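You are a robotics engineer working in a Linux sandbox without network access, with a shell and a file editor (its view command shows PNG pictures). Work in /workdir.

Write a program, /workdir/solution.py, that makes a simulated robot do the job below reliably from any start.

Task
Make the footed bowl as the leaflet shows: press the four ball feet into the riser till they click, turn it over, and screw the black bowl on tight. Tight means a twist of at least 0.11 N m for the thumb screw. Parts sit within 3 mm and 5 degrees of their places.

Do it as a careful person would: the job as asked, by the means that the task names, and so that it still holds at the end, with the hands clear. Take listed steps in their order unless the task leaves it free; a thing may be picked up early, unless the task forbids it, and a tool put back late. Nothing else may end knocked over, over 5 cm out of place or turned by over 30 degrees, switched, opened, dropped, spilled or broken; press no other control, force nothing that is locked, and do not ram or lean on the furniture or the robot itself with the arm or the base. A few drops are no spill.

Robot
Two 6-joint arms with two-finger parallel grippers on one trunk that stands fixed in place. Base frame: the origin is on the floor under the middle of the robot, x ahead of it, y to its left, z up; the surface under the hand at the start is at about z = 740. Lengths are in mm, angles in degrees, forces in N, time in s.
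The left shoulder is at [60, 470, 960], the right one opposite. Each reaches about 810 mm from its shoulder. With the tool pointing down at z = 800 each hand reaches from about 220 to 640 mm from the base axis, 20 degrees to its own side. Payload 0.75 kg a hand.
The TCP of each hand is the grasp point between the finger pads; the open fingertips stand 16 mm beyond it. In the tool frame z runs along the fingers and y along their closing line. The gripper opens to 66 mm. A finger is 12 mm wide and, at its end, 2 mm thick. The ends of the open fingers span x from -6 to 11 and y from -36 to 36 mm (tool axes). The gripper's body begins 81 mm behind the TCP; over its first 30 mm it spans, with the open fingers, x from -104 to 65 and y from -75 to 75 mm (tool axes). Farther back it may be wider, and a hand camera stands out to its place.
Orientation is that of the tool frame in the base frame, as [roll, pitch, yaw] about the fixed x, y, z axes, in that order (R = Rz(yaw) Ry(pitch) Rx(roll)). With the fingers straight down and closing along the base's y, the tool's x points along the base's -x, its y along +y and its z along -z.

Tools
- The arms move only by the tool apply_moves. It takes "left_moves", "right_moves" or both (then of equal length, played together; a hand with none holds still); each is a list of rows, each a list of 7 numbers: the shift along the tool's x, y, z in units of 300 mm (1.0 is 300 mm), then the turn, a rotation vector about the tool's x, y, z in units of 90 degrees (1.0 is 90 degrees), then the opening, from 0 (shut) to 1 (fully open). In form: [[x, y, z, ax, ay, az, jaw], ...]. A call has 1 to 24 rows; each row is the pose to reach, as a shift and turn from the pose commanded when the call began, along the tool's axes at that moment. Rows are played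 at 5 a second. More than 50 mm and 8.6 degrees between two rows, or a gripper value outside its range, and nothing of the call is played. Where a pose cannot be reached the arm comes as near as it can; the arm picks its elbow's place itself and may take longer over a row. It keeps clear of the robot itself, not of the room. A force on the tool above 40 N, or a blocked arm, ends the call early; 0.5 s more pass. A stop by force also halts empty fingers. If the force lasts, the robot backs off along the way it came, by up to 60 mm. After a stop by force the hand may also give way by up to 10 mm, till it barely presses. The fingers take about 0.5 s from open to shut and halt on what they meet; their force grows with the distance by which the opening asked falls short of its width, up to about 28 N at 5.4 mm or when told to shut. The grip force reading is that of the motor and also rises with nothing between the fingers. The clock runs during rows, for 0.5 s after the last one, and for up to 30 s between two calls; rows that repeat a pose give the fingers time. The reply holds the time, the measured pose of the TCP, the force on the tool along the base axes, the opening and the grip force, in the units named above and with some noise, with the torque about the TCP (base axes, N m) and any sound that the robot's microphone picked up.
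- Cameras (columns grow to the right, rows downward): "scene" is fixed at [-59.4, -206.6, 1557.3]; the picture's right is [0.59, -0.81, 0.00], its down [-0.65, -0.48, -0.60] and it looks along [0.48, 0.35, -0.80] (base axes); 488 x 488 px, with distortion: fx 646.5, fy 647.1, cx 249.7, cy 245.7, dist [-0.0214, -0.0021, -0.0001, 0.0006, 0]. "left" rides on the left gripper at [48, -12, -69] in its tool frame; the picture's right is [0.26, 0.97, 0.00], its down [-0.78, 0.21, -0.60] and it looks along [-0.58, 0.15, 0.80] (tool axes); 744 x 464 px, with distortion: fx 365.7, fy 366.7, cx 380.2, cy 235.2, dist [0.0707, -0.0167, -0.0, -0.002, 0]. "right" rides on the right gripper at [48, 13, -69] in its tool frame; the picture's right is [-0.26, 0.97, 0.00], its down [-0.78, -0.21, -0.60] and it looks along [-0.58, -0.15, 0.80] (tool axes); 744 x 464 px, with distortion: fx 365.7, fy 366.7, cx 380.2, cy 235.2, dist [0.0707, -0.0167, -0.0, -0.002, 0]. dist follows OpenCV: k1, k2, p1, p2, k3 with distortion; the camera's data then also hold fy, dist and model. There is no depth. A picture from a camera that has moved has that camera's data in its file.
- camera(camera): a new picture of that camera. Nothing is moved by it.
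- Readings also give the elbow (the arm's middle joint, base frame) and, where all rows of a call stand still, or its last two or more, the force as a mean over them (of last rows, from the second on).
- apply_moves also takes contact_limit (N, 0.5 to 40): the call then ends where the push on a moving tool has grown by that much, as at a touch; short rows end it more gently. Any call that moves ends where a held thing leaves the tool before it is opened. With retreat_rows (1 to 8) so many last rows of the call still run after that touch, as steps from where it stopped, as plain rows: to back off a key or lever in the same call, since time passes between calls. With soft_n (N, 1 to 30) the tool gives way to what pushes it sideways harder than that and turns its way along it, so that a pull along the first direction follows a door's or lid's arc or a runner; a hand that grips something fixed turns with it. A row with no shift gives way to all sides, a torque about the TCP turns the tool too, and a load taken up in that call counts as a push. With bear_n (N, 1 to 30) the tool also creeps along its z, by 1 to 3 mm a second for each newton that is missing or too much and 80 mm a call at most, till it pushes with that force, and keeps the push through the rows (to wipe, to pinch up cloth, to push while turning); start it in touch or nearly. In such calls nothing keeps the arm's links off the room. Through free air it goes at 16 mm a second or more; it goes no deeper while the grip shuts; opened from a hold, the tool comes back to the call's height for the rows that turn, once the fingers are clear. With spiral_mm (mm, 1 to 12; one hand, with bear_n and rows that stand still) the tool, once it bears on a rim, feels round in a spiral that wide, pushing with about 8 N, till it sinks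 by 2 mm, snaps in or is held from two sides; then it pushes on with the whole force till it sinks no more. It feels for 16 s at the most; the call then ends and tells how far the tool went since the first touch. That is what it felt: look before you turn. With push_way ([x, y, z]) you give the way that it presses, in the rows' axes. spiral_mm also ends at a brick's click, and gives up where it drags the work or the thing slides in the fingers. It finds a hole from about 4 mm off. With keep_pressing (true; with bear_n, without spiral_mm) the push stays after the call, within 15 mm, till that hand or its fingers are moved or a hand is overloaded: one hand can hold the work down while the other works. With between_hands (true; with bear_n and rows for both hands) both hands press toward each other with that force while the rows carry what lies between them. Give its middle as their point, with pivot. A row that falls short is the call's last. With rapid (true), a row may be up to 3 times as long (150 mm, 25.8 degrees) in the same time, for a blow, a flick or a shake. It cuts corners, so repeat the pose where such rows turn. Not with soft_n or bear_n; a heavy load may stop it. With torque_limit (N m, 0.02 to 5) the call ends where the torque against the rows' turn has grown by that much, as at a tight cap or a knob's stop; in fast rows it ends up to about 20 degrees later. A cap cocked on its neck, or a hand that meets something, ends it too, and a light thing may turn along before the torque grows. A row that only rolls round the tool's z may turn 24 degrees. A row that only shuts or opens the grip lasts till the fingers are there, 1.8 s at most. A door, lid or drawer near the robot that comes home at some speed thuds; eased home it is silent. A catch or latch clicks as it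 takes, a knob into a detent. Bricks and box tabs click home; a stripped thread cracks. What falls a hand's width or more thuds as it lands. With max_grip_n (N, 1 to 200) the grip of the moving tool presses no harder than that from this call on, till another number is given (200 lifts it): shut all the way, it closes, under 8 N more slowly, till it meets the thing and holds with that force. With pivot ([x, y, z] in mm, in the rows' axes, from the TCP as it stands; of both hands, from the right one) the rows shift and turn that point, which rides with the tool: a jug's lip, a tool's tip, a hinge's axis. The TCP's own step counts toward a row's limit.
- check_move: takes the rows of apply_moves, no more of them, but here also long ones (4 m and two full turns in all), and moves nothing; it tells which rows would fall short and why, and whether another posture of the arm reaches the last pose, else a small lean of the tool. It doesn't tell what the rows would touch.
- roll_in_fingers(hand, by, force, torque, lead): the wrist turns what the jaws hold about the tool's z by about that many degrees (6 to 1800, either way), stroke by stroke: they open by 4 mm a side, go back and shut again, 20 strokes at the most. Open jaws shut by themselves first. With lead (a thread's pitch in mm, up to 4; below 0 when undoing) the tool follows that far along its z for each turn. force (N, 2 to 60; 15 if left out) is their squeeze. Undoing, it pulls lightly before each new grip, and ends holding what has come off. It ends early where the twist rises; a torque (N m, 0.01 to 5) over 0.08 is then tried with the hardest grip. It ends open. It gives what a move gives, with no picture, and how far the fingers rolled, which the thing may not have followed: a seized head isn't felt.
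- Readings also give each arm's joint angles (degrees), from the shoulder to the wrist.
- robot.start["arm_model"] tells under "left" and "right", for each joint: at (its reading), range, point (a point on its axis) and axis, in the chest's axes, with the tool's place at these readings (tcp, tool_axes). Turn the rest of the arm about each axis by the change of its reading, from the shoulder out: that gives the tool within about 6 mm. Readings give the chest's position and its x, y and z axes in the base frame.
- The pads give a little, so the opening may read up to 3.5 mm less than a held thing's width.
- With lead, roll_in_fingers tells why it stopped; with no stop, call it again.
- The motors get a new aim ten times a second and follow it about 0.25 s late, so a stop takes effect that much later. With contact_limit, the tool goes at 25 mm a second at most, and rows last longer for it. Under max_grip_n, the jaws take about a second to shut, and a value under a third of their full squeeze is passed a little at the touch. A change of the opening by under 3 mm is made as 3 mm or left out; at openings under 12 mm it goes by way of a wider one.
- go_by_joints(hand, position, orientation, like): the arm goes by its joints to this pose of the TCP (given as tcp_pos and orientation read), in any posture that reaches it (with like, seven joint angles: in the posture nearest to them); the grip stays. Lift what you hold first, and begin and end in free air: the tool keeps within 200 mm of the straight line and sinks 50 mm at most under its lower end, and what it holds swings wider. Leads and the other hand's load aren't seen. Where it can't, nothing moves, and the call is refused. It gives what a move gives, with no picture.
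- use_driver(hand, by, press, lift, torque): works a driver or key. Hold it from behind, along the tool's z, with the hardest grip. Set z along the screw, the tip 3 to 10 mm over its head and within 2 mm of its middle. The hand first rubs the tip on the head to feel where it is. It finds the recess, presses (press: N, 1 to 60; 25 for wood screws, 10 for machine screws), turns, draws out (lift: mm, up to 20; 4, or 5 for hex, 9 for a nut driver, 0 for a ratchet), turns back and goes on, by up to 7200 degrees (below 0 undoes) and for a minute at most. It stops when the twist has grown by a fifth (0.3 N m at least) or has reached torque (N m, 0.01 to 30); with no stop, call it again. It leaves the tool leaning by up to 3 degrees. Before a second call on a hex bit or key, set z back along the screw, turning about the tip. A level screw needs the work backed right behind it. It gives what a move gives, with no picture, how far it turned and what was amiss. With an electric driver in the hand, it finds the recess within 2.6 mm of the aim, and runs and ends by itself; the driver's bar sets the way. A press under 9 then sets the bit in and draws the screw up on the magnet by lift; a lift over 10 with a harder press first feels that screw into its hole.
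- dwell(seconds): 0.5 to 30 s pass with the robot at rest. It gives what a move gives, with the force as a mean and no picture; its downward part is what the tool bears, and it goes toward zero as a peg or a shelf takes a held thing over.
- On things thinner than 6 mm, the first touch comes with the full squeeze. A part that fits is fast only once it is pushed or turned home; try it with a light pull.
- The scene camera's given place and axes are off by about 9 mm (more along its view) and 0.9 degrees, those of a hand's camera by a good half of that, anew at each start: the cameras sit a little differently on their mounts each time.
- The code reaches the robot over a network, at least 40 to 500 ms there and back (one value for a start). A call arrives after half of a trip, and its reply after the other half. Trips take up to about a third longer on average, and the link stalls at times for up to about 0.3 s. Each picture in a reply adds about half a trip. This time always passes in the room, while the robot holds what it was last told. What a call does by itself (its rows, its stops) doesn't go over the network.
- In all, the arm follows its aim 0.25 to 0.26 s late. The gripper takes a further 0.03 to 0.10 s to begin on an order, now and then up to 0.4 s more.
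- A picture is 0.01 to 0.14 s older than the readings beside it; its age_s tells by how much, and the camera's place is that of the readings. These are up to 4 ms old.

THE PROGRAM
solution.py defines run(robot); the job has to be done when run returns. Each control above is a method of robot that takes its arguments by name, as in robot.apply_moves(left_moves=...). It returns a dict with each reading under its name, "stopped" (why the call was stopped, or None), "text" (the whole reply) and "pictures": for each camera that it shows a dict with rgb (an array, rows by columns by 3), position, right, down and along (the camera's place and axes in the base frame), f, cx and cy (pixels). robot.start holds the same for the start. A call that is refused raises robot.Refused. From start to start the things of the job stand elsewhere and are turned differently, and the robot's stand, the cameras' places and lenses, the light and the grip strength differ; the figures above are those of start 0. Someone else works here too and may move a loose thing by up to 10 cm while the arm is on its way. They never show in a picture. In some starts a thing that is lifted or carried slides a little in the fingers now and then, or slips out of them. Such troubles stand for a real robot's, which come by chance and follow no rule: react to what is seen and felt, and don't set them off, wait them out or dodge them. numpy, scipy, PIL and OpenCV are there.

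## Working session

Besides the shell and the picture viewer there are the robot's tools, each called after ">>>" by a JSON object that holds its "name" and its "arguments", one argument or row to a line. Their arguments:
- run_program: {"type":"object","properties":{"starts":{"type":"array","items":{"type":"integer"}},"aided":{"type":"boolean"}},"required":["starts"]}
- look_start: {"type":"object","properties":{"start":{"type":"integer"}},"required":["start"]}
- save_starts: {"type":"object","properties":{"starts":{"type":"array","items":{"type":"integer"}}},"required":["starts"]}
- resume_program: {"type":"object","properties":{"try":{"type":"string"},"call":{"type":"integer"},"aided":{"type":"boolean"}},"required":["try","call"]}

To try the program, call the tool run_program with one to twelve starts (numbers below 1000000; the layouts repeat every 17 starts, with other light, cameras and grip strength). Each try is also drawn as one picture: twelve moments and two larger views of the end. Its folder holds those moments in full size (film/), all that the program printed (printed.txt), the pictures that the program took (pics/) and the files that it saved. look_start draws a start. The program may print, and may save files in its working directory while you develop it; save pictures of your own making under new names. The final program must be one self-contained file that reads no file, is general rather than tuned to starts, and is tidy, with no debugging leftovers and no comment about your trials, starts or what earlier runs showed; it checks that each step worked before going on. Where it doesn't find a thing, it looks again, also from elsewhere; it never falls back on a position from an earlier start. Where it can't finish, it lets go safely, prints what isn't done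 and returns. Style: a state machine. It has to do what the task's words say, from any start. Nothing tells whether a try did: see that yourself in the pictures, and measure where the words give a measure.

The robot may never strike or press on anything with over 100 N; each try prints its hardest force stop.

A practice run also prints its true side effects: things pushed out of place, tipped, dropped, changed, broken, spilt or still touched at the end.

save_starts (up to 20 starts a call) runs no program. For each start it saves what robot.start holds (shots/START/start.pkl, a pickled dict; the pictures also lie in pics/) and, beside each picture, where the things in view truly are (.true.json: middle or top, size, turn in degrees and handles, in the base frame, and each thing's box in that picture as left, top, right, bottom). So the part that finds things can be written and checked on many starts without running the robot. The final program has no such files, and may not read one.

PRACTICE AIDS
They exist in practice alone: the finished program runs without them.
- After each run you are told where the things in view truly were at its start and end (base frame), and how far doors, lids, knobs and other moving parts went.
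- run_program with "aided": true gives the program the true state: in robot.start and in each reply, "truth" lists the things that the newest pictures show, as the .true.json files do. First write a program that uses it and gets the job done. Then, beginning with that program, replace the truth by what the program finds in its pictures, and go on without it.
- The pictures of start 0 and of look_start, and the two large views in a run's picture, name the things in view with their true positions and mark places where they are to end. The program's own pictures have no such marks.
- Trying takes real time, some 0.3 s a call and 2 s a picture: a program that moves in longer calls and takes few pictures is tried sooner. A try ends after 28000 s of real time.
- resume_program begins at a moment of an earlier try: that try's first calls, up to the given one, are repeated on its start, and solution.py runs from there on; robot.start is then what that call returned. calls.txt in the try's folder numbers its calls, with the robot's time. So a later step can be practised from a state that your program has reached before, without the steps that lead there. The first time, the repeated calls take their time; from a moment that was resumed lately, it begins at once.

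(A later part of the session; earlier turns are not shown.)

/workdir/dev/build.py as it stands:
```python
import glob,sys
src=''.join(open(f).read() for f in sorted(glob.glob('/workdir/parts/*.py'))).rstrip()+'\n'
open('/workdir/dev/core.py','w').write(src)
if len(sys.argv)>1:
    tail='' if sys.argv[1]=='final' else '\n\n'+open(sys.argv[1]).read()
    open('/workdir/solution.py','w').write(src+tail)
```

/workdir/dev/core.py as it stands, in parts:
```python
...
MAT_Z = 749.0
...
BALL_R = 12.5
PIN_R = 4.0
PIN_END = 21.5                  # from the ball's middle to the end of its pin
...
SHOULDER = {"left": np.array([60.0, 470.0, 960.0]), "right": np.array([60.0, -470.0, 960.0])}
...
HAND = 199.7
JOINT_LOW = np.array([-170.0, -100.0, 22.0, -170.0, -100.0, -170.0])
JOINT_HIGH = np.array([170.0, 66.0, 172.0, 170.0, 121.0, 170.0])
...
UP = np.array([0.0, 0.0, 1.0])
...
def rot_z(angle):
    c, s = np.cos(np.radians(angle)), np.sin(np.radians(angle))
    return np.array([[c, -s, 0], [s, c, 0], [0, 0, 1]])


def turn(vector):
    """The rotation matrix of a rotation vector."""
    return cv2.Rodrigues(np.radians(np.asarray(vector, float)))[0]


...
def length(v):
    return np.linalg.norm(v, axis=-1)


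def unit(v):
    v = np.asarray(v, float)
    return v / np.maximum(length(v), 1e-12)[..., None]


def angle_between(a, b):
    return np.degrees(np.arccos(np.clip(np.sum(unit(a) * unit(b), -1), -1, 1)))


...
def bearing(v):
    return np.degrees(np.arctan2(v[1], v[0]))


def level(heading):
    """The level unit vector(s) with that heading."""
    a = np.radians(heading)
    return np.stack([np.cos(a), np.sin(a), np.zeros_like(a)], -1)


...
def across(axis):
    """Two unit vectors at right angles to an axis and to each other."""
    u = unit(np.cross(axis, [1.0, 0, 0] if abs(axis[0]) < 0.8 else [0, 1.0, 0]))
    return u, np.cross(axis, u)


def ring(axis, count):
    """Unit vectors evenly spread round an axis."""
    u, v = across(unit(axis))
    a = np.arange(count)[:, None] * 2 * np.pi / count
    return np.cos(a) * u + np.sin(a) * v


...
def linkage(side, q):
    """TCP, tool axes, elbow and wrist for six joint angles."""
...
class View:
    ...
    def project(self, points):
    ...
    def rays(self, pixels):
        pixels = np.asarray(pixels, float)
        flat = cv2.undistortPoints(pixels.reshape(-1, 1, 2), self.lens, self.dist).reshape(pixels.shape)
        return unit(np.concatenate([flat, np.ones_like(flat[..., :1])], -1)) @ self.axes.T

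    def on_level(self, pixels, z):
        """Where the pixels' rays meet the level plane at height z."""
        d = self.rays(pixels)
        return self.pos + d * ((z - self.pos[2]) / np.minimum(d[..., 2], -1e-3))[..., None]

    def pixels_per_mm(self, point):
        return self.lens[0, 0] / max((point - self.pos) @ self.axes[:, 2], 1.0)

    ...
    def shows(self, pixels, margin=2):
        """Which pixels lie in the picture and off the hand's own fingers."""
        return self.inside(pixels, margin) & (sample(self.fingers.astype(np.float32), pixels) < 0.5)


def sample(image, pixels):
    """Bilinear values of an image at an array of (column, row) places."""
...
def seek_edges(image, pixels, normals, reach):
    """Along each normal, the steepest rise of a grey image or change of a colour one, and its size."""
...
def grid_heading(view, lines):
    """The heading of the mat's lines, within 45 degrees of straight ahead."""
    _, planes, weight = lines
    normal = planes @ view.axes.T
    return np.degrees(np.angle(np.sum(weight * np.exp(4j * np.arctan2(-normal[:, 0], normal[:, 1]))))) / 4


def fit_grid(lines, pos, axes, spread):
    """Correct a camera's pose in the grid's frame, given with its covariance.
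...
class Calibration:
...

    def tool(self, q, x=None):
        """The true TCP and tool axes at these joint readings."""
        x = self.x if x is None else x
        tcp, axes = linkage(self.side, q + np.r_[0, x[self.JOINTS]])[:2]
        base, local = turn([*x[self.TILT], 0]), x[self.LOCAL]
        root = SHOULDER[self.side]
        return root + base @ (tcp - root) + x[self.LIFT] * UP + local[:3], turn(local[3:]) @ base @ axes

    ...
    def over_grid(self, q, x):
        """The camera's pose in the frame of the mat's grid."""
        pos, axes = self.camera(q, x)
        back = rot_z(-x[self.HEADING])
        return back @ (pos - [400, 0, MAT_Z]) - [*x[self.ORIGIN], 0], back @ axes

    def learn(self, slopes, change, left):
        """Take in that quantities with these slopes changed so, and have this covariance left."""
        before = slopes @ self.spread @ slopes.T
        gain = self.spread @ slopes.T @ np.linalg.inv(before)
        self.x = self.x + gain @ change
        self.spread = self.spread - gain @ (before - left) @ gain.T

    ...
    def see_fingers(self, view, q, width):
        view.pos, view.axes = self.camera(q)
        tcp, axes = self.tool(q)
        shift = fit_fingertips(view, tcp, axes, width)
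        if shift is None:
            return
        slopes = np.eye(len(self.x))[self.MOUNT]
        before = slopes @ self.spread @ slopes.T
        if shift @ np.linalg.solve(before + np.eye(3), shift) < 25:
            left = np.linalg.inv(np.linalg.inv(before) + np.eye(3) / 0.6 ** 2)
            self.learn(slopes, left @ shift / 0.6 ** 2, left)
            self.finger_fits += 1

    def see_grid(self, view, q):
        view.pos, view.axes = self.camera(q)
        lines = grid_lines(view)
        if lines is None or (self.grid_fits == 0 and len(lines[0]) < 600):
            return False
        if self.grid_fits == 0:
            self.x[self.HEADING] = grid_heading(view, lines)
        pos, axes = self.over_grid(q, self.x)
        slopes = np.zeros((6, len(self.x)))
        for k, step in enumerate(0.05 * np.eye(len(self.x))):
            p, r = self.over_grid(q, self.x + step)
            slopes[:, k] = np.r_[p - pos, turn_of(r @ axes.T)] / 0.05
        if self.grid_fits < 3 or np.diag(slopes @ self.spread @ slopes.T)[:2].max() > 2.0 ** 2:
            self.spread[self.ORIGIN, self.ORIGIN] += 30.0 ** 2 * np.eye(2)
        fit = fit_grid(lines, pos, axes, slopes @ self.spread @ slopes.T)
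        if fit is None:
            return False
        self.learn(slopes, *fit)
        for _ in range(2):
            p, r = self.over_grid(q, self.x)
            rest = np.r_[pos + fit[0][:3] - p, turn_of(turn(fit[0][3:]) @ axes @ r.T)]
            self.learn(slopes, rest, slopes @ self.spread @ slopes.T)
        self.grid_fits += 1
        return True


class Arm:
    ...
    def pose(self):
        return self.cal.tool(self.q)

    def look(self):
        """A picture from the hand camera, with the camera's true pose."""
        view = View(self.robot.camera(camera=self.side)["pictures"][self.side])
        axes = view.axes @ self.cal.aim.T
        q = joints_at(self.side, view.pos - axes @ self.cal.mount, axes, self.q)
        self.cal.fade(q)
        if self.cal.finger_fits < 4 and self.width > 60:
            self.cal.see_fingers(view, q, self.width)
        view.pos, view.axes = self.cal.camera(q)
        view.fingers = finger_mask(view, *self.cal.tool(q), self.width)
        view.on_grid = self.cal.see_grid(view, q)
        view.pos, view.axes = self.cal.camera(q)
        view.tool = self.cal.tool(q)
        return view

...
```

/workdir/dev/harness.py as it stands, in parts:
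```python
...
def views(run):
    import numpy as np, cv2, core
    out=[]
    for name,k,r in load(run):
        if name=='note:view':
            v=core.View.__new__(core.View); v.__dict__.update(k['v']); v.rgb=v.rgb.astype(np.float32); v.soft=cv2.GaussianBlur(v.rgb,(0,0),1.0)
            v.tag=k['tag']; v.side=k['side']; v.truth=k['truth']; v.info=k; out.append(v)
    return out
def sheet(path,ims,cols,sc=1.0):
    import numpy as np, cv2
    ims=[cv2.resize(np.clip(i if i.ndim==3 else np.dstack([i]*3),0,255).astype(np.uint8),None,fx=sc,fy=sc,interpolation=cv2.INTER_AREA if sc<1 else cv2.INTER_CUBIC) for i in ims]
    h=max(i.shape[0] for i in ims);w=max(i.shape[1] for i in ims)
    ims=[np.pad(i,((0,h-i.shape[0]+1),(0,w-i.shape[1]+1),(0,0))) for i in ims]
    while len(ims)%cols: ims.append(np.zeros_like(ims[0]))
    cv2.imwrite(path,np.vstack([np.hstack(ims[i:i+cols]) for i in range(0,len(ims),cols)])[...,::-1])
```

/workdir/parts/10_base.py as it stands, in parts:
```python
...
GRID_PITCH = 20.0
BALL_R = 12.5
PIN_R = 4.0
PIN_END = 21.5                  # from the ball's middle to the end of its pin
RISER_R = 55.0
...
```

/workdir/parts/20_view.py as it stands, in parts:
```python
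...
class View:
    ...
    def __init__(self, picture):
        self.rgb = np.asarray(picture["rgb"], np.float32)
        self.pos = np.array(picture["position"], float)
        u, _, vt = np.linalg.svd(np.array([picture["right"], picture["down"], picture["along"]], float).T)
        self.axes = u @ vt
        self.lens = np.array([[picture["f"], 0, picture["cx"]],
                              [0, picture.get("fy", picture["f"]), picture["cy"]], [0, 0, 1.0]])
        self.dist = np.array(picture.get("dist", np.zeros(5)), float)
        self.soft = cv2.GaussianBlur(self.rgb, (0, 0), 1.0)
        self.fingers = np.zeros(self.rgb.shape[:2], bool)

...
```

View /workdir/tmp/a.png

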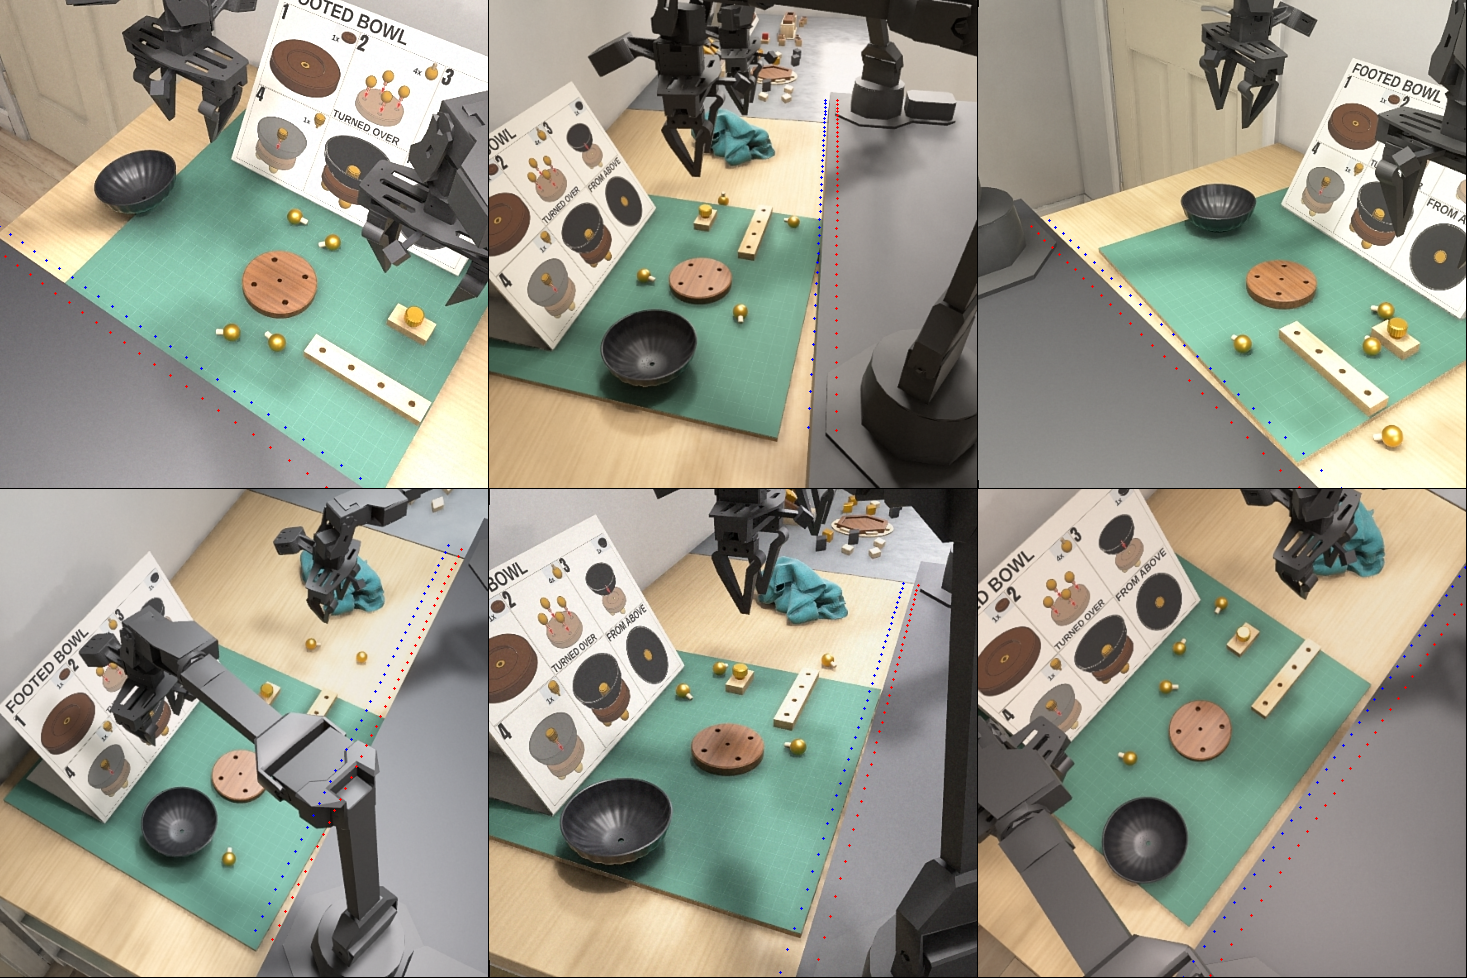

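```bash
cd /workdir; python3 - <<'EOF'
s=open('parts/40_arm.py').read()
a=s.index('    def tool(self, q, x=None):'); b=s.index('    def learn(self')
s=s[:a]+'''    def frame(self, x):
        """The rotation and shift from the arm's own frame to that of the mat's grid."""
        root, pivot, back = SHOULDER[self.side], np.array([400.0, 0, 0]), rot_z(-x[self.HEADING])
        rotation = back @ turn([*x[self.TILT], 0])
        return rotation, pivot + back @ (root - pivot) - rotation @ root + [*-x[self.ORIGIN], x[self.LIFT]]

    def tool(self, q, x=None):
        """The true TCP and tool axes at these joint readings."""
        x = self.x if x is None else x
        tcp, axes = linkage(self.side, q + np.r_[0, x[self.JOINTS]])[:2]
        (rotation, shift), local = self.frame(x), x[self.LOCAL]
        return rotation @ tcp + shift + local[:3], turn(local[3:]) @ rotation @ axes

    def camera(self, q, x=None):
        x = self.x if x is None else x
        tcp, axes = self.tool(q, x)
        axes = axes @ turn(x[self.AIM])
        return tcp + axes @ (self.mount + x[self.MOUNT]), axes @ self.aim

    def postures(self, tcp, axes):
        """The joint readings within the joints' ranges at which the tool truly has this pose."""
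        (rotation, shift), local = self.frame(self.x), self.x[self.LOCAL]
        found = postures(self.side, rotation.T @ (tcp - shift - local[:3]), rotation.T @ turn(local[3:]).T @ axes)
        found = [q - np.r_[0, self.x[self.JOINTS]] for q in found]
        return [q for q in found if np.all(q > JOINT_LOW) and np.all(q < JOINT_HIGH)]

'''+s[b:]
s=s.replace("self.x[self.HEADING] = grid_heading(view, lines)","self.x[self.HEADING] += grid_heading(view, lines)")
s=s.replace("self.over_grid(q, self.x + step)","self.camera(q, self.x + step)").replace("self.over_grid(q, self.x)","self.camera(q)")
s=s.replace("fit = fit_grid(lines, pos, axes,","fit = fit_grid(lines, pos - MAT_Z * UP, axes,")
s=s.replace("""        view.pos, view.axes = self.cal.camera(q)
        view.tool = self.cal.tool(q)
""","""        view.pos, view.axes = self.cal.camera(q)
        view.q, view.tool = q, self.cal.tool(q)
""")
open('parts/40_arm.py','w').write(s)
s=open('parts/10_base.py').read()
s=s.replace("-100.0, 22.0,","-100.0, 32.0,")
open('parts/10_base.py','w').write(s)
EOF
cat > parts/30_things.py <<'EOF'

# ---------------------------------------------------------------------- feet

def goldness(rgb):
    """About 0.5 on a ball, 0.15 or less on the mat and on wood."""
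    green, blue = rgb[..., 1], rgb[..., 2]
    return (green - blue) / (green + blue + 12)


def gold_spots(view):
    """The middle pixels and radii of the round golden patches in a picture."""
    gold = ndimage.binary_fill_holes((goldness(view.soft) > 0.3) & (view.soft[..., 1] > 30) & ~view.fingers)
    depth = cv2.distanceTransform(gold.astype(np.uint8), cv2.DIST_L2, 5)
    spots = []
    while depth.max() > 5 and len(spots) < 30:
        row, col = np.unravel_index(depth.argmax(), depth.shape)
        spots.append((np.array([col, row], float), float(depth[row, col])))
        cv2.circle(depth, (int(col), int(row)), int(1.7 * spots[-1][1]), 0, -1)
    return spots


def ball_outline(view, centre, count=48):
    ray = centre - view.pos
    sine = BALL_R / length(ray)
    return view.project(centre + BALL_R * (np.sqrt(1 - sine ** 2) * ring(ray, count) - sine * unit(ray)))


def fit_ball(view, guess, slack=5.0):
    """A ball's middle from its outline, within about `slack` mm of a guess, or None."""
    gold = goldness(view.soft)
    outline, scale = ball_outline(view, guess), view.pixels_per_mm(guess)
    normals = unit(outline - outline.mean(0))
    steps = np.arange(-slack * scale, slack * scale + 1, max(scale / 2, 1))
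    shifts = np.stack(np.meshgrid(steps, steps), -1).reshape(-1, 1, 2)
    rim = max(1.5 * scale, 2) * normals
    drop = np.clip(sample(gold, outline + shifts - rim) - sample(gold, outline + shifts + rim), -0.2, 0.25)
    pixel = view.project(guess) + shifts[drop.mean(1).argmax(), 0]
    centre = view.pos + view.rays(pixel) * length(guess - view.pos)
    for image, reach in ((gold, 2.5 * scale + 2), (gold, scale + 2), (view.soft[..., 2], 2.0)):
        outline = ball_outline(view, centre)
        edges, size = seek_edges(-image if image is gold else image, outline, normals, reach)
        usable = view.shows(edges + 2 * normals) & (size > (0.015 if image is gold else 2.5))
        usable &= sample(gold, edges - rim) > sample(gold, edges + rim) + 0.08
        if usable.sum() < 16:
            return None
        fit = least_squares(lambda c: np.sum((ball_outline(view, c) - edges) * normals, 1)[usable],
                            centre, loss="cauchy", f_scale=0.5)
        centre = fit.x
    agree = normals[usable][np.abs(fit.fun) < 1.0]
    return centre if len(agree) >= 16 and length(agree.mean(0)) < 0.65 else None


def pin_scores(view, centre, ways, edge):
    """How well the picture shows a pale pin along each way, judged `edge` pixels off its outline."""
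    ray = unit(centre + 17 * ways - view.pos)
    side = unit(np.cross(ways, ray))
    tilt = np.cross(side, ways)
    tilt *= -np.sign(np.sum(ways * ray, 1) * np.sum(tilt * ray, 1))[:, None]
    points, normals = [], []
    for s in (-1, 1):
        for reach in (13.5, 15.5, 17.5, 19.5):
            points.append(reach * ways + s * PIN_R * side)
            normals.append(s * side)
    for a in np.radians([45, 75, 105, 135]):
        points.append((PIN_END - 0.3) * ways + (PIN_R - 0.4) * (np.cos(a) * side + np.sin(a) * tilt))
        normal = unit(np.cross(np.cos(a) * tilt - np.sin(a) * side, ray))
        normals.append(normal * np.sign(np.sum(normal * ways, 1))[:, None])
    points, normals = centre + np.stack(points, 1), np.stack(normals, 1)
    step = normals * edge / view.pixels_per_mm(centre)
    inner, outer = view.project(points - step), view.project(points + step)
    pin, around = sample(view.soft, inner), sample(view.soft, outer)
    contrast = np.log1p(length(pin - around) / (0.04 * length(pin + around) + 6))
    pale = np.clip((pin[..., 0] / (pin[..., 1] + 1) - 0.8) / 0.1, 0, 1) * np.clip((0.4 - goldness(pin)) / 0.15, 0, 1)
    sight = unit(points - view.pos)
    hidden = ((length(np.cross(sight, centre - view.pos)) < BALL_R + 0.3) & (np.sum((points - centre) * sight, -1) > 0)
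              | ~view.shows(inner))
    parts = np.where(hidden, 0.15, contrast * pale).reshape(len(ways), 3, 4).mean(2)
    return np.sqrt(parts).mean(1) ** 2


def find_pin(views, centre, ways):
    """The way in which a ball's pin points, starting from a set of ways, and its score."""
    for edge, spread in ((None, 7.0), (1.8, 2.5), (1.3, 0.8), (1.3, 0.0)):
        scores = np.mean([pin_scores(view, middle, ways, edge or max(view.pixels_per_mm(middle), 2))
                          for view, middle in zip(views, centre)], 0)
        best = ways[scores.argmax()]
        steps = np.radians(spread) * np.linspace(-1.5, 1.5, 11)[:, None]
        u, v = across(best)
        ways = unit(best + (steps * u)[:, None] + steps * v).reshape(-1, 3)
    return best, scores.max()


def resting_ways():
    """The ways in which the pin of a foot on a level surface can point."""
    return np.array([np.sin(np.radians(tilt)) * level(heading) - np.cos(np.radians(tilt)) * UP
                     for tilt in (66, 81, 92, 110, 125, 140, 155, 168, 179) for heading in np.arange(0, 360, 6.0)])
EOF
python3 dev/build.py; cd dev; cat > v1.py <<'EOF'
from harness import *
import numpy as np, cv2, time, sys
from core import *
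runs=('009_start2','009_start4','009_start7','009_start8','009_start10','009_start13')
ims=[];T=0
for run in runs:
  for v in views(run):
    if v.tag!='ball foot': continue
    t=v.info['target']; c=np.array(t['centre'],float); z=761.5 if c[2]>758 else 752.5
    t0=time.time()
    sp=[(v.on_level(p,z),r) for p,r in gold_spots(v)]
    g=min(sp,key=lambda s:length(s[0]-c))[0]
    b=fit_ball(v,g)
    if b is None: print(run,'no ball'); continue
    w,sc=find_pin([v],[b],resting_ways()); T+=time.time()-t0
    print(run[9:],v.side[0],'dz %.1f'%(b[2]-z),'rel %.3f'%((v.pos[2]-b[2])/(v.pos[2]-z)),'tilt %.0f/%d head %.0f sc %.2f'%(angle_between(w,-UP),t['tilt'],bearing(w),sc),end=' | ' if len(ims)%2==0 else '\n')
    im=cv2.resize(v.rgb,None,fx=2,fy=2,interpolation=cv2.INTER_CUBIC).clip(0,255).astype(np.uint8)
    for p in np.vstack([ball_outline(v,b),v.project(b+PIN_END*w+4*ring(w,16))]): cv2.circle(im,tuple(int(round(a)) for a in p*2+0.5),1,(255,0,0),-1)
    p=(v.project(b+5*w)*2).astype(int); im=np.pad(im,((200,200),(200,200),(0,0)))
    ims.append(im[p[1]+200-110:p[1]+200+110,p[0]+200-110:p[0]+200+110])
print(T/len(ims)); sheet('../tmp/a.png',ims,10,0.75)
EOF
python3 v1.py
```

```text
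2 l dz -2.6 rel 1.029 tilt 91/81 head 113 sc 1.78 | 2 l dz -3.2 rel 1.037 tilt 93/81 head 120 sc 2.03
2 l dz -4.9 rel 1.038 tilt 87/81 head -54 sc 1.55 | 2 l dz -5.9 rel 1.045 tilt 110/81 head -47 sc 1.41
2 r dz -4.8 rel 1.035 tilt 68/66 head 10 sc 0.51 | 2 r dz -3.8 rel 1.028 tilt 72/66 head -6 sc 1.21
2 r dz -5.4 rel 1.040 tilt 155/66 head -146 sc 0.58 | 2 r dz -5.5 rel 1.057 tilt 56/66 head -130 sc 1.04
4 l dz -4.1 rel 1.028 tilt 73/66 head 150 sc 1.08 | 4 l dz -5.1 rel 1.035 tilt 73/66 head 149 sc 1.00
4 l dz -4.2 rel 1.030 tilt 72/66 head -143 sc 1.56 | 4 l dz -4.3 rel 1.030 tilt 72/66 head -143 sc 1.55
4 l dz -7.0 rel 1.048 tilt 106/81 head 21 sc 1.34 | 4 l dz -5.6 rel 1.039 tilt 83/81 head 19 sc 1.18
4 l dz -6.4 rel 1.052 tilt 87/81 head -171 sc 1.82 | 4 l dz -4.1 rel 1.043 tilt 93/81 head -170 sc 1.97
7 l dz -5.7 rel 1.043 tilt 89/81 head -26 sc 0.99 | 7 l dz -4.3 rel 1.046 tilt 97/81 head -7 sc 0.89
7 l dz -5.0 rel 1.034 tilt 177/180 head -109 sc 1.13 | 7 l dz -4.6 rel 1.032 tilt 177/180 head -111 sc 1.15
7 l dz -5.5 rel 1.041 tilt 90/81 head 171 sc 1.24 | 7 l dz -6.3 rel 1.046 tilt 110/81 head 160 sc 1.26
7 l dz -5.4 rel 1.040 tilt 89/81 head 101 sc 1.74 | 7 l dz -3.9 rel 1.042 tilt 85/81 head 103 sc 0.79
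8 l dz -6.6 rel 1.046 tilt 78/81 head 60 sc 1.27 | 8 l dz -7.5 rel 1.051 tilt 112/81 head 52 sc 1.62
8 l dz -6.2 rel 1.044 tilt 93/81 head 12 sc 1.71 | 8 l dz -5.4 rel 1.055 tilt 98/81 head 30 sc 1.22
8 r dz -7.6 rel 1.056 tilt 114/81 head -70 sc 1.01 | 8 r dz -3.8 rel 1.043 tilt 88/81 head -74 sc 1.83
8 r dz -4.3 rel 1.032 tilt 93/180 head 61 sc 1.03 | 8 r dz -3.8 rel 1.039 tilt 75/180 head 38 sc 0.93
10 l dz -6.1 rel 1.047 tilt 90/81 head -107 sc 1.36 | 10 l dz -3.8 rel 1.042 tilt 144/81 head 65 sc 1.03
10 l dz -6.0 rel 1.045 tilt 87/81 head 2 sc 1.60 | 10 l dz -6.0 rel 1.044 tilt 111/81 head 8 sc 1.48
10 l dz -7.1 rel 1.051 tilt 80/81 head 91 sc 1.19 | 10 l dz -5.6 rel 1.042 tilt 91/81 head 88 sc 1.36
10 l dz -4.0 rel 1.041 tilt 68/140 head 87 sc 0.75 | 10 l dz -3.9 rel 1.042 tilt 87/140 head 95 sc 0.96
13 l dz -6.8 rel 1.050 tilt 97/81 head -91 sc 1.26 | 13 l dz -5.3 rel 1.055 tilt 87/81 head -99 sc 1.01
13 l dz -4.8 rel 1.050 tilt 93/81 head 178 sc 1.94 | 13 l dz -4.5 rel 1.047 tilt 94/81 head 178 sc 1.94
13 r dz -4.5 rel 1.032 tilt 90/89 head 45 sc 1.12 | 13 r dz -7.9 rel 1.053 tilt 98/89 head 41 sc 1.32
13 r dz -8.4 rel 1.055 tilt 80/81 head -31 sc 1.21 | 13 r dz -5.4 rel 1.056 tilt 87/81 head -36 sc 1.35
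0.04218113422393799
```

View /workdir/tmp/a.png

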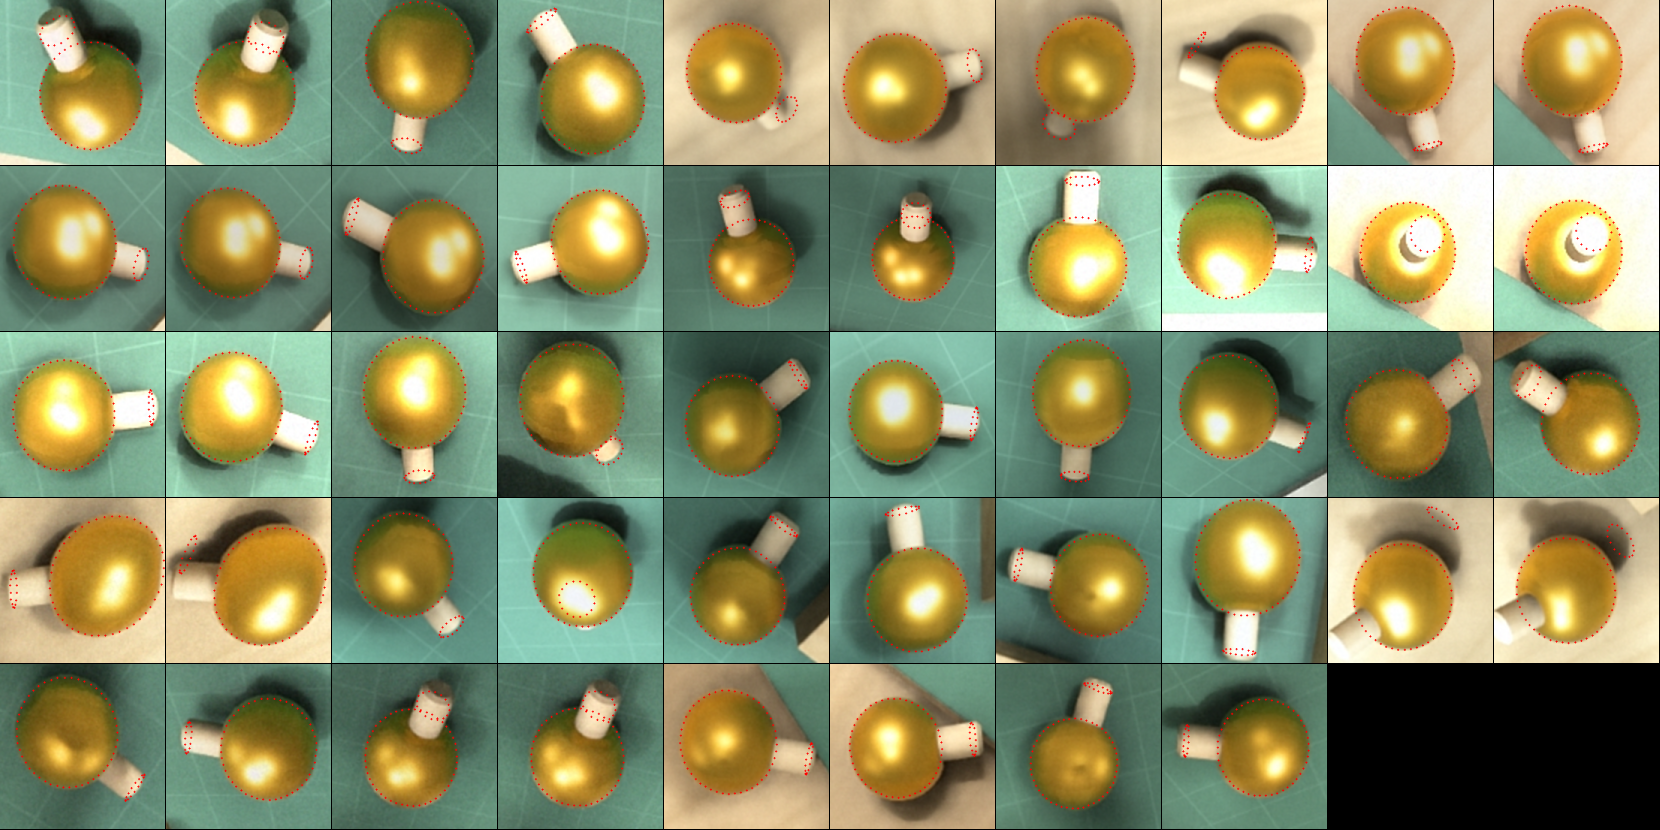

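```bash
cd /workdir/dev; cat > v2.py <<'EOF'
from harness import *
import numpy as np, cv2, time, sys
from core import *
import core
runs=('009_start2','009_start4','009_start7','009_start8','009_start10','009_start13')
rows=[]
for run in runs:
  vs=views(run); T={}
  for v in vs:
    for t in v.truth:
        if t['name']=='ball foot': T[tuple(t['centre'])]=t
  for v in vs[5:]:
    if not v.on_grid: continue
    for t in T.values():
      c=np.array(t['centre'],float); z=761.2 if c[2]>758 else 752.2
      if z<760: continue
      sp=[(v.on_level(p,z),r) for p,r in gold_spots(v)]
      if not sp: continue
      g=min(sp,key=lambda s:length(s[0]-c))[0]
      if length(g-c)>28: continue
      b=fit_ball(v,g)
      if b is None: continue
      b=v.on_level(v.project(b),z); o=ball_outline(v,b); n=unit(o-o.mean(0))
      if not v.shows(o).all(): continue
      lin=cv2.GaussianBlur((v.rgb/255)**2.2,(0,0),1.0); out=[]
      for im in (v.soft[...,2],lin[...,2],-goldness(v.soft),-(v.soft[...,0]-v.soft[...,2]),-(lin[...,0]-lin[...,2])):
        e,s=seek_edges(im,o,n,3); d=np.sum((e-o)*n,1)[s>0]; out+= [np.median(d)]
      rows.append([int(run[9:]),v.side=='left',length(o-o.mean(0)).mean()]+out)
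R=np.array(rows); np.set_printoptions(precision=2,suppress=True,linewidth=150)
for s in np.unique(R[:,0]):
  for l in (1,0):
    for near in (0,1):
      m=(R[:,0]==s)&(R[:,1]==l)&((R[:,2]>27)==near)
      if m.sum()>1: print(int(s),l,m.sum(),R[m,2:].mean(0),R[m,3:].std(0))
EOF
python3 v2.py
```

```text
2 1 8 [14.8  -0.69 -0.35 -1.27 -0.81 -0.47] [0.26 0.2  0.26 0.13 0.18]
2 1 4 [36.53 -1.2  -0.88 -1.84 -1.12 -0.69] [0.25 0.31 0.16 0.29 0.18]
2 0 3 [17.57 -0.96 -0.37 -1.88 -1.1  -0.53] [0.11 0.12 0.1  0.08 0.09]
4 1 16 [14.64 -0.69 -0.34 -1.26 -0.81 -0.55] [0.25 0.28 0.17 0.1  0.33]
4 1 7 [34.58 -1.28 -0.92 -1.78 -1.07 -0.59] [0.25 0.3  0.16 0.22 0.26]
4 0 6 [14.21 -0.62 -0.2  -1.34 -0.79 -0.6 ] [0.28 0.23 0.2  0.11 0.16]
7 1 9 [17.26 -0.83 -0.46 -1.31 -0.8  -0.56] [0.33 0.33 0.18 0.11 0.22]
7 1 6 [36.03 -1.41 -1.06 -1.74 -1.05 -0.57] [0.12 0.15 0.2  0.16 0.13]
8 1 13 [14.49 -0.59 -0.23 -1.31 -0.8  -0.61] [0.27 0.23 0.19 0.08 0.46]
8 1 5 [33.77 -1.57 -1.26 -1.9  -1.29 -0.9 ] [0.1  0.15 0.11 0.09 0.17]
8 0 4 [13.02 -0.62 -0.13 -1.37 -0.71 -0.41] [0.14 0.13 0.06 0.09 0.08]
8 0 2 [35.58 -1.55 -1.19 -1.99 -1.33 -1.  ] [0.3  0.28 0.01 0.14 0.32]
10 1 12 [15.09 -0.83 -0.47 -1.33 -0.92 -0.74] [0.42 0.42 0.29 0.29 0.5 ]
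10 1 7 [35.96 -1.4  -0.95 -1.98 -1.27 -0.73] [0.1  0.14 0.13 0.08 0.15]
10 0 5 [15.17 -0.86 -0.29 -1.67 -1.01 -0.67] [0.18 0.22 0.14 0.14 0.16]
13 1 15 [14.21 -0.62 -0.3  -1.24 -0.83 -0.65] [0.28 0.27 0.19 0.07 0.27]
13 1 5 [33.61 -1.42 -1.05 -1.86 -1.08 -0.64] [0.19 0.25 0.19 0.18 0.21]
13 0 8 [14.37 -0.65 -0.23 -1.34 -0.87 -0.46] [0.25 0.31 0.1  0.11 0.25]
13 0 4 [31.62 -1.59 -1.18 -1.91 -1.23 -0.91] [0.13 0.07 0.16 0.17 0.18]
```

```bash
cd /workdir; python3 - <<'EOF'
s=open('parts/10_base.py').read()
s=s.replace("BALL_R = 12.5","BALL_R = 12.1").replace("PIN_END = 21.5 ","PIN_END = 21.7 ")
open('parts/10_base.py','w').write(s)
s=open('parts/20_view.py').read()
s=s.replace("""        self.fingers = np.zeros""","""        self.light = cv2.GaussianBlur(255 * (self.rgb / 255) ** 2.2, (0, 0), 1.0)
        self.fingers = np.zeros""")
open('parts/20_view.py','w').write(s)
s=open('parts/30_things.py').read()
s=s.replace("(view.soft[..., 2], 2.0)):","(view.light[..., 2], 2.5)):").replace("(size > (0.015 if image is gold else 2.5))","(size > (0.015 if image is gold else 0.7))")
s=s.replace('''    contrast = np.log1p(length(pin - around) / (0.04 * length(pin + around) + 6))
    pale = np.clip((pin[..., 0] / (pin[..., 1] + 1) - 0.8) / 0.1, 0, 1) * np.clip((0.4 - goldness(pin)) / 0.15, 0, 1)
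''','''    contrast = np.log1p(np.maximum(tint(around) - tint(pin), 0) / 0.02)
    contrast *= np.clip((0.36 - tint(pin)) / 0.2, 0, 1)
''').replace("contrast * pale","contrast")
s=s.replace('''def gold_spots''','''def tint(rgb):
    """How far a colour is from the pale one of a pin: near 0 on it, 0.4 on the mat or a ball."""
    red, green = rgb[..., 0], rgb[..., 1]
    return np.abs(goldness(rgb)) + 2 * np.maximum(green - red, 0) / (green + red + 12) + 0.4 * np.exp(-red / 45)


def gold_spots''')
open('parts/30_things.py','w').write(s)
s=open('dev/harness.py').read()
s=s.replace("v.soft=cv2.GaussianBlur(v.rgb,(0,0),1.0)\n","v.soft=cv2.GaussianBlur(v.rgb,(0,0),1.0); v.light=cv2.GaussianBlur(255*(v.rgb/255)**2.2,(0,0),1.0)\n")
open('dev/harness.py','w').write(s)
EOF
python3 dev/build.py; cd dev; sed -i 's/z=761.5 if c\[2\]>758 else 752.5/z=761.1 if c[2]>758 else 752.1/' v1.py; python3 v1.py
```

```text
2 l dz 1.7 rel 0.981 tilt 94/81 head 113 sc 2.25 | 2 l dz 1.2 rel 0.986 tilt 96/81 head 121 sc 2.35
2 l dz 0.5 rel 0.996 tilt 83/81 head -53 sc 2.40 | 2 l dz -0.2 rel 1.002 tilt 110/81 head -46 sc 2.55
2 r dz 2.2 rel 0.984 tilt 67/66 head -5 sc 0.28 | 2 r dz 3.4 rel 0.975 tilt 64/66 head -5 sc 0.66
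2 r dz 1.7 rel 0.987 tilt 69/66 head -114 sc 0.56 | 2 r dz -0.9 rel 1.009 tilt 138/66 head 176 sc 0.94
4 l dz 2.9 rel 0.981 tilt 167/66 head 170 sc 0.71 | 4 l dz 2.0 rel 0.986 tilt 167/66 head 165 sc 0.69
4 l dz 2.6 rel 0.981 tilt 68/66 head -143 sc 2.08 | 4 l dz 2.5 rel 0.983 tilt 68/66 head -142 sc 2.19
4 l dz -0.7 rel 1.005 tilt 107/81 head 20 sc 2.28 | 4 l dz 1.2 rel 0.992 tilt 87/81 head 21 sc 2.06
4 l dz -0.8 rel 1.006 tilt 75/81 head -168 sc 2.24 | 4 l dz 1.1 rel 0.989 tilt 83/81 head -169 sc 2.43
7 l dz 0.3 rel 0.998 tilt 86/81 head -25 sc 2.09 | 7 l dz -0.1 rel 1.001 tilt 85/81 head -23 sc 1.78
7 l dz 1.9 rel 0.987 tilt 178/180 head -110 sc 2.44 | 7 l dz 2.2 rel 0.985 tilt 178/180 head -110 sc 2.48
7 l dz 0.9 rel 0.993 tilt 92/81 head 171 sc 2.48 | 7 l dz -0.4 rel 1.003 tilt 87/81 head 165 sc 2.39
7 l dz 1.4 rel 0.990 tilt 84/81 head 101 sc 2.34 | 7 l dz 0.2 rel 0.998 tilt 84/81 head 102 sc 1.19
8 l dz -0.3 rel 1.002 tilt 95/81 head 64 sc 2.25 | 8 l dz -0.9 rel 1.006 tilt 88/81 head 57 sc 2.61
8 l dz 0.1 rel 0.999 tilt 86/81 head 12 sc 2.62 | 8 l dz -0.8 rel 1.008 tilt 85/81 head 15 sc 1.90
8 r dz -0.9 rel 1.007 tilt 107/81 head -70 sc 1.58 | 8 r dz 1.4 rel 0.984 tilt 80/81 head -68 sc 2.39
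8 r dz 2.3 rel 0.983 tilt 66/180 head 68 sc 0.79 | 8 r dz 0.6 rel 0.994 tilt 143/180 head -0 sc 0.99
10 l dz 2.1 rel 0.984 tilt 83/81 head -109 sc 2.40 | 10 l dz 0.4 rel 0.995 tilt 142/81 head 65 sc 1.83
10 l dz 1.6 rel 0.988 tilt 88/81 head 2 sc 2.63 | 10 l dz 0.7 rel 0.995 tilt 117/81 head 9 sc 2.70
10 l dz 1.1 rel 0.992 tilt 84/81 head 91 sc 2.54 | 10 l dz 1.2 rel 0.991 tilt 93/81 head 88 sc 2.31
10 l dz 0.3 rel 0.997 tilt 142/140 head 101 sc 0.98 | 10 l dz 0.3 rel 0.997 tilt 107/140 head -104 sc 0.84
13 l dz -1.1 rel 1.008 tilt 93/81 head -91 sc 2.43 | 13 l dz -0.7 rel 1.007 tilt 87/81 head -101 sc 2.16
13 l dz 0.2 rel 0.998 tilt 83/81 head 176 sc 2.23 | 13 l dz 0.6 rel 0.994 tilt 84/81 head 176 sc 2.25
13 r dz 2.5 rel 0.983 tilt 91/89 head 47 sc 0.88 | 13 r dz -1.1 rel 1.008 tilt 98/89 head 41 sc 1.28
13 r dz -0.5 rel 1.003 tilt 83/81 head -31 sc 1.79 | 13 r dz -0.9 rel 1.009 tilt 88/81 head -37 sc 1.75
0.038342649737993874
```

View /workdir/tmp/a.png

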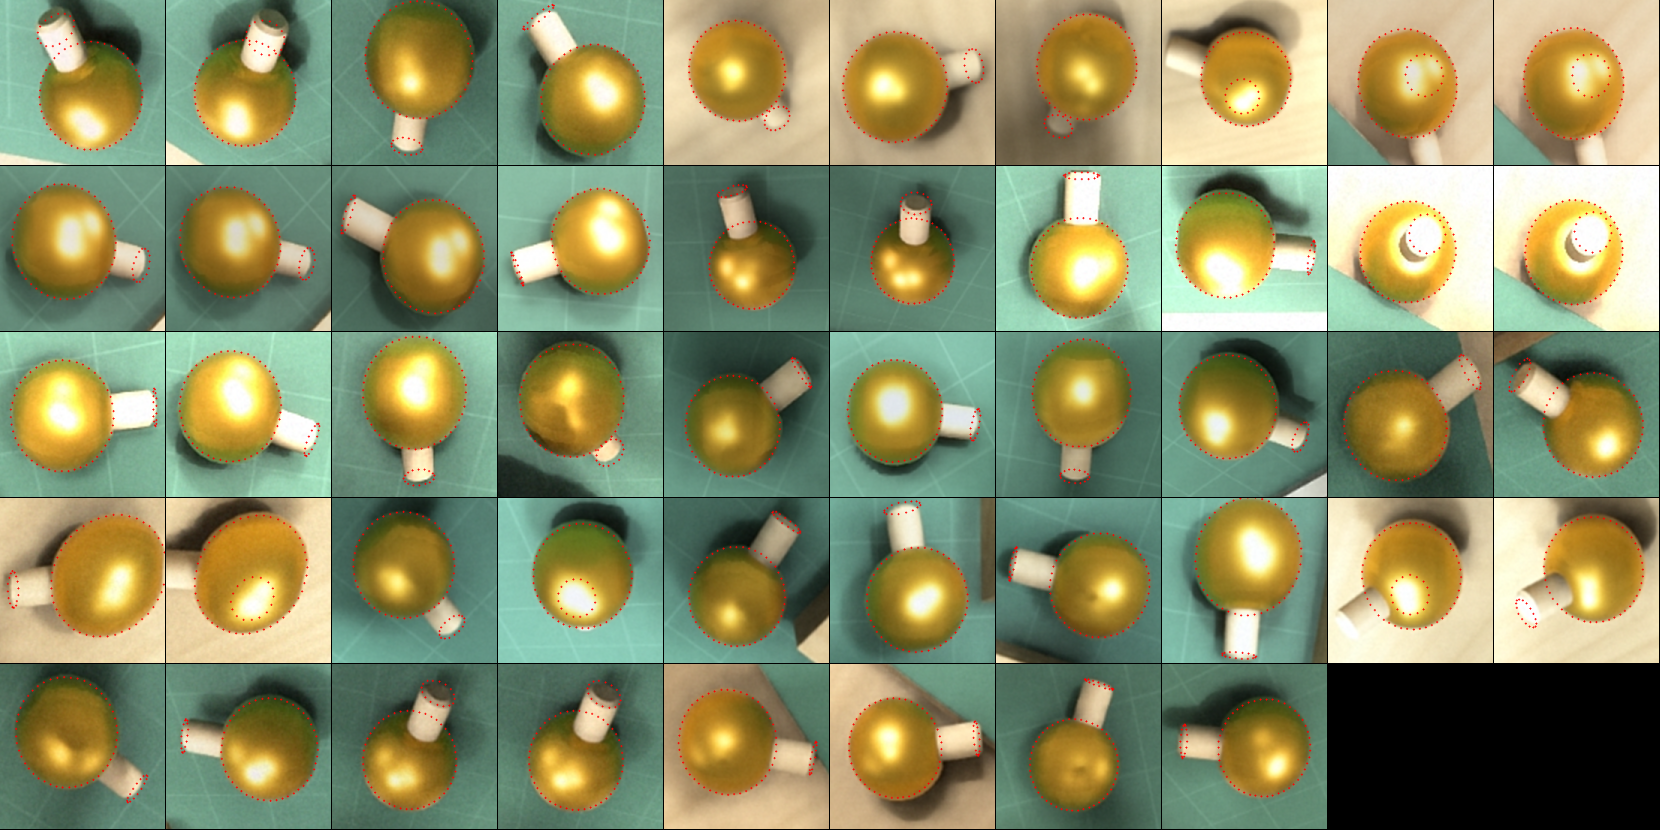

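```bash
cd /workdir/dev; python3 -c "
from harness import *
import numpy as np, core
runs=('009_start2','009_start4','009_start7','009_start8','009_start10','009_start13')
V={r:views(r) for r in runs}
ims=[]
for tag,h in (('round riser',135),('black bowl',135),('thumb screw',68)):
  for r in runs:
    v=[v for v in V[r] if v.tag==tag][0 if r in runs[::2] else -1]
    p=v.project(np.array(v.info['target']['centre'],float)).astype(int); im=np.pad(v.rgb,((200,200),(200,200),(0,0)))
    import cv2
    p[1]=max(p[1],h)
    ims.append(cv2.resize(im[p[1]+200-h:p[1]+200+h,p[0]+200-h:p[0]+200+h],(270,270),interpolation=cv2.INTER_CUBIC))
sheet('../tmp/a.png',ims,6,1)"
```

```text
(no output)
```

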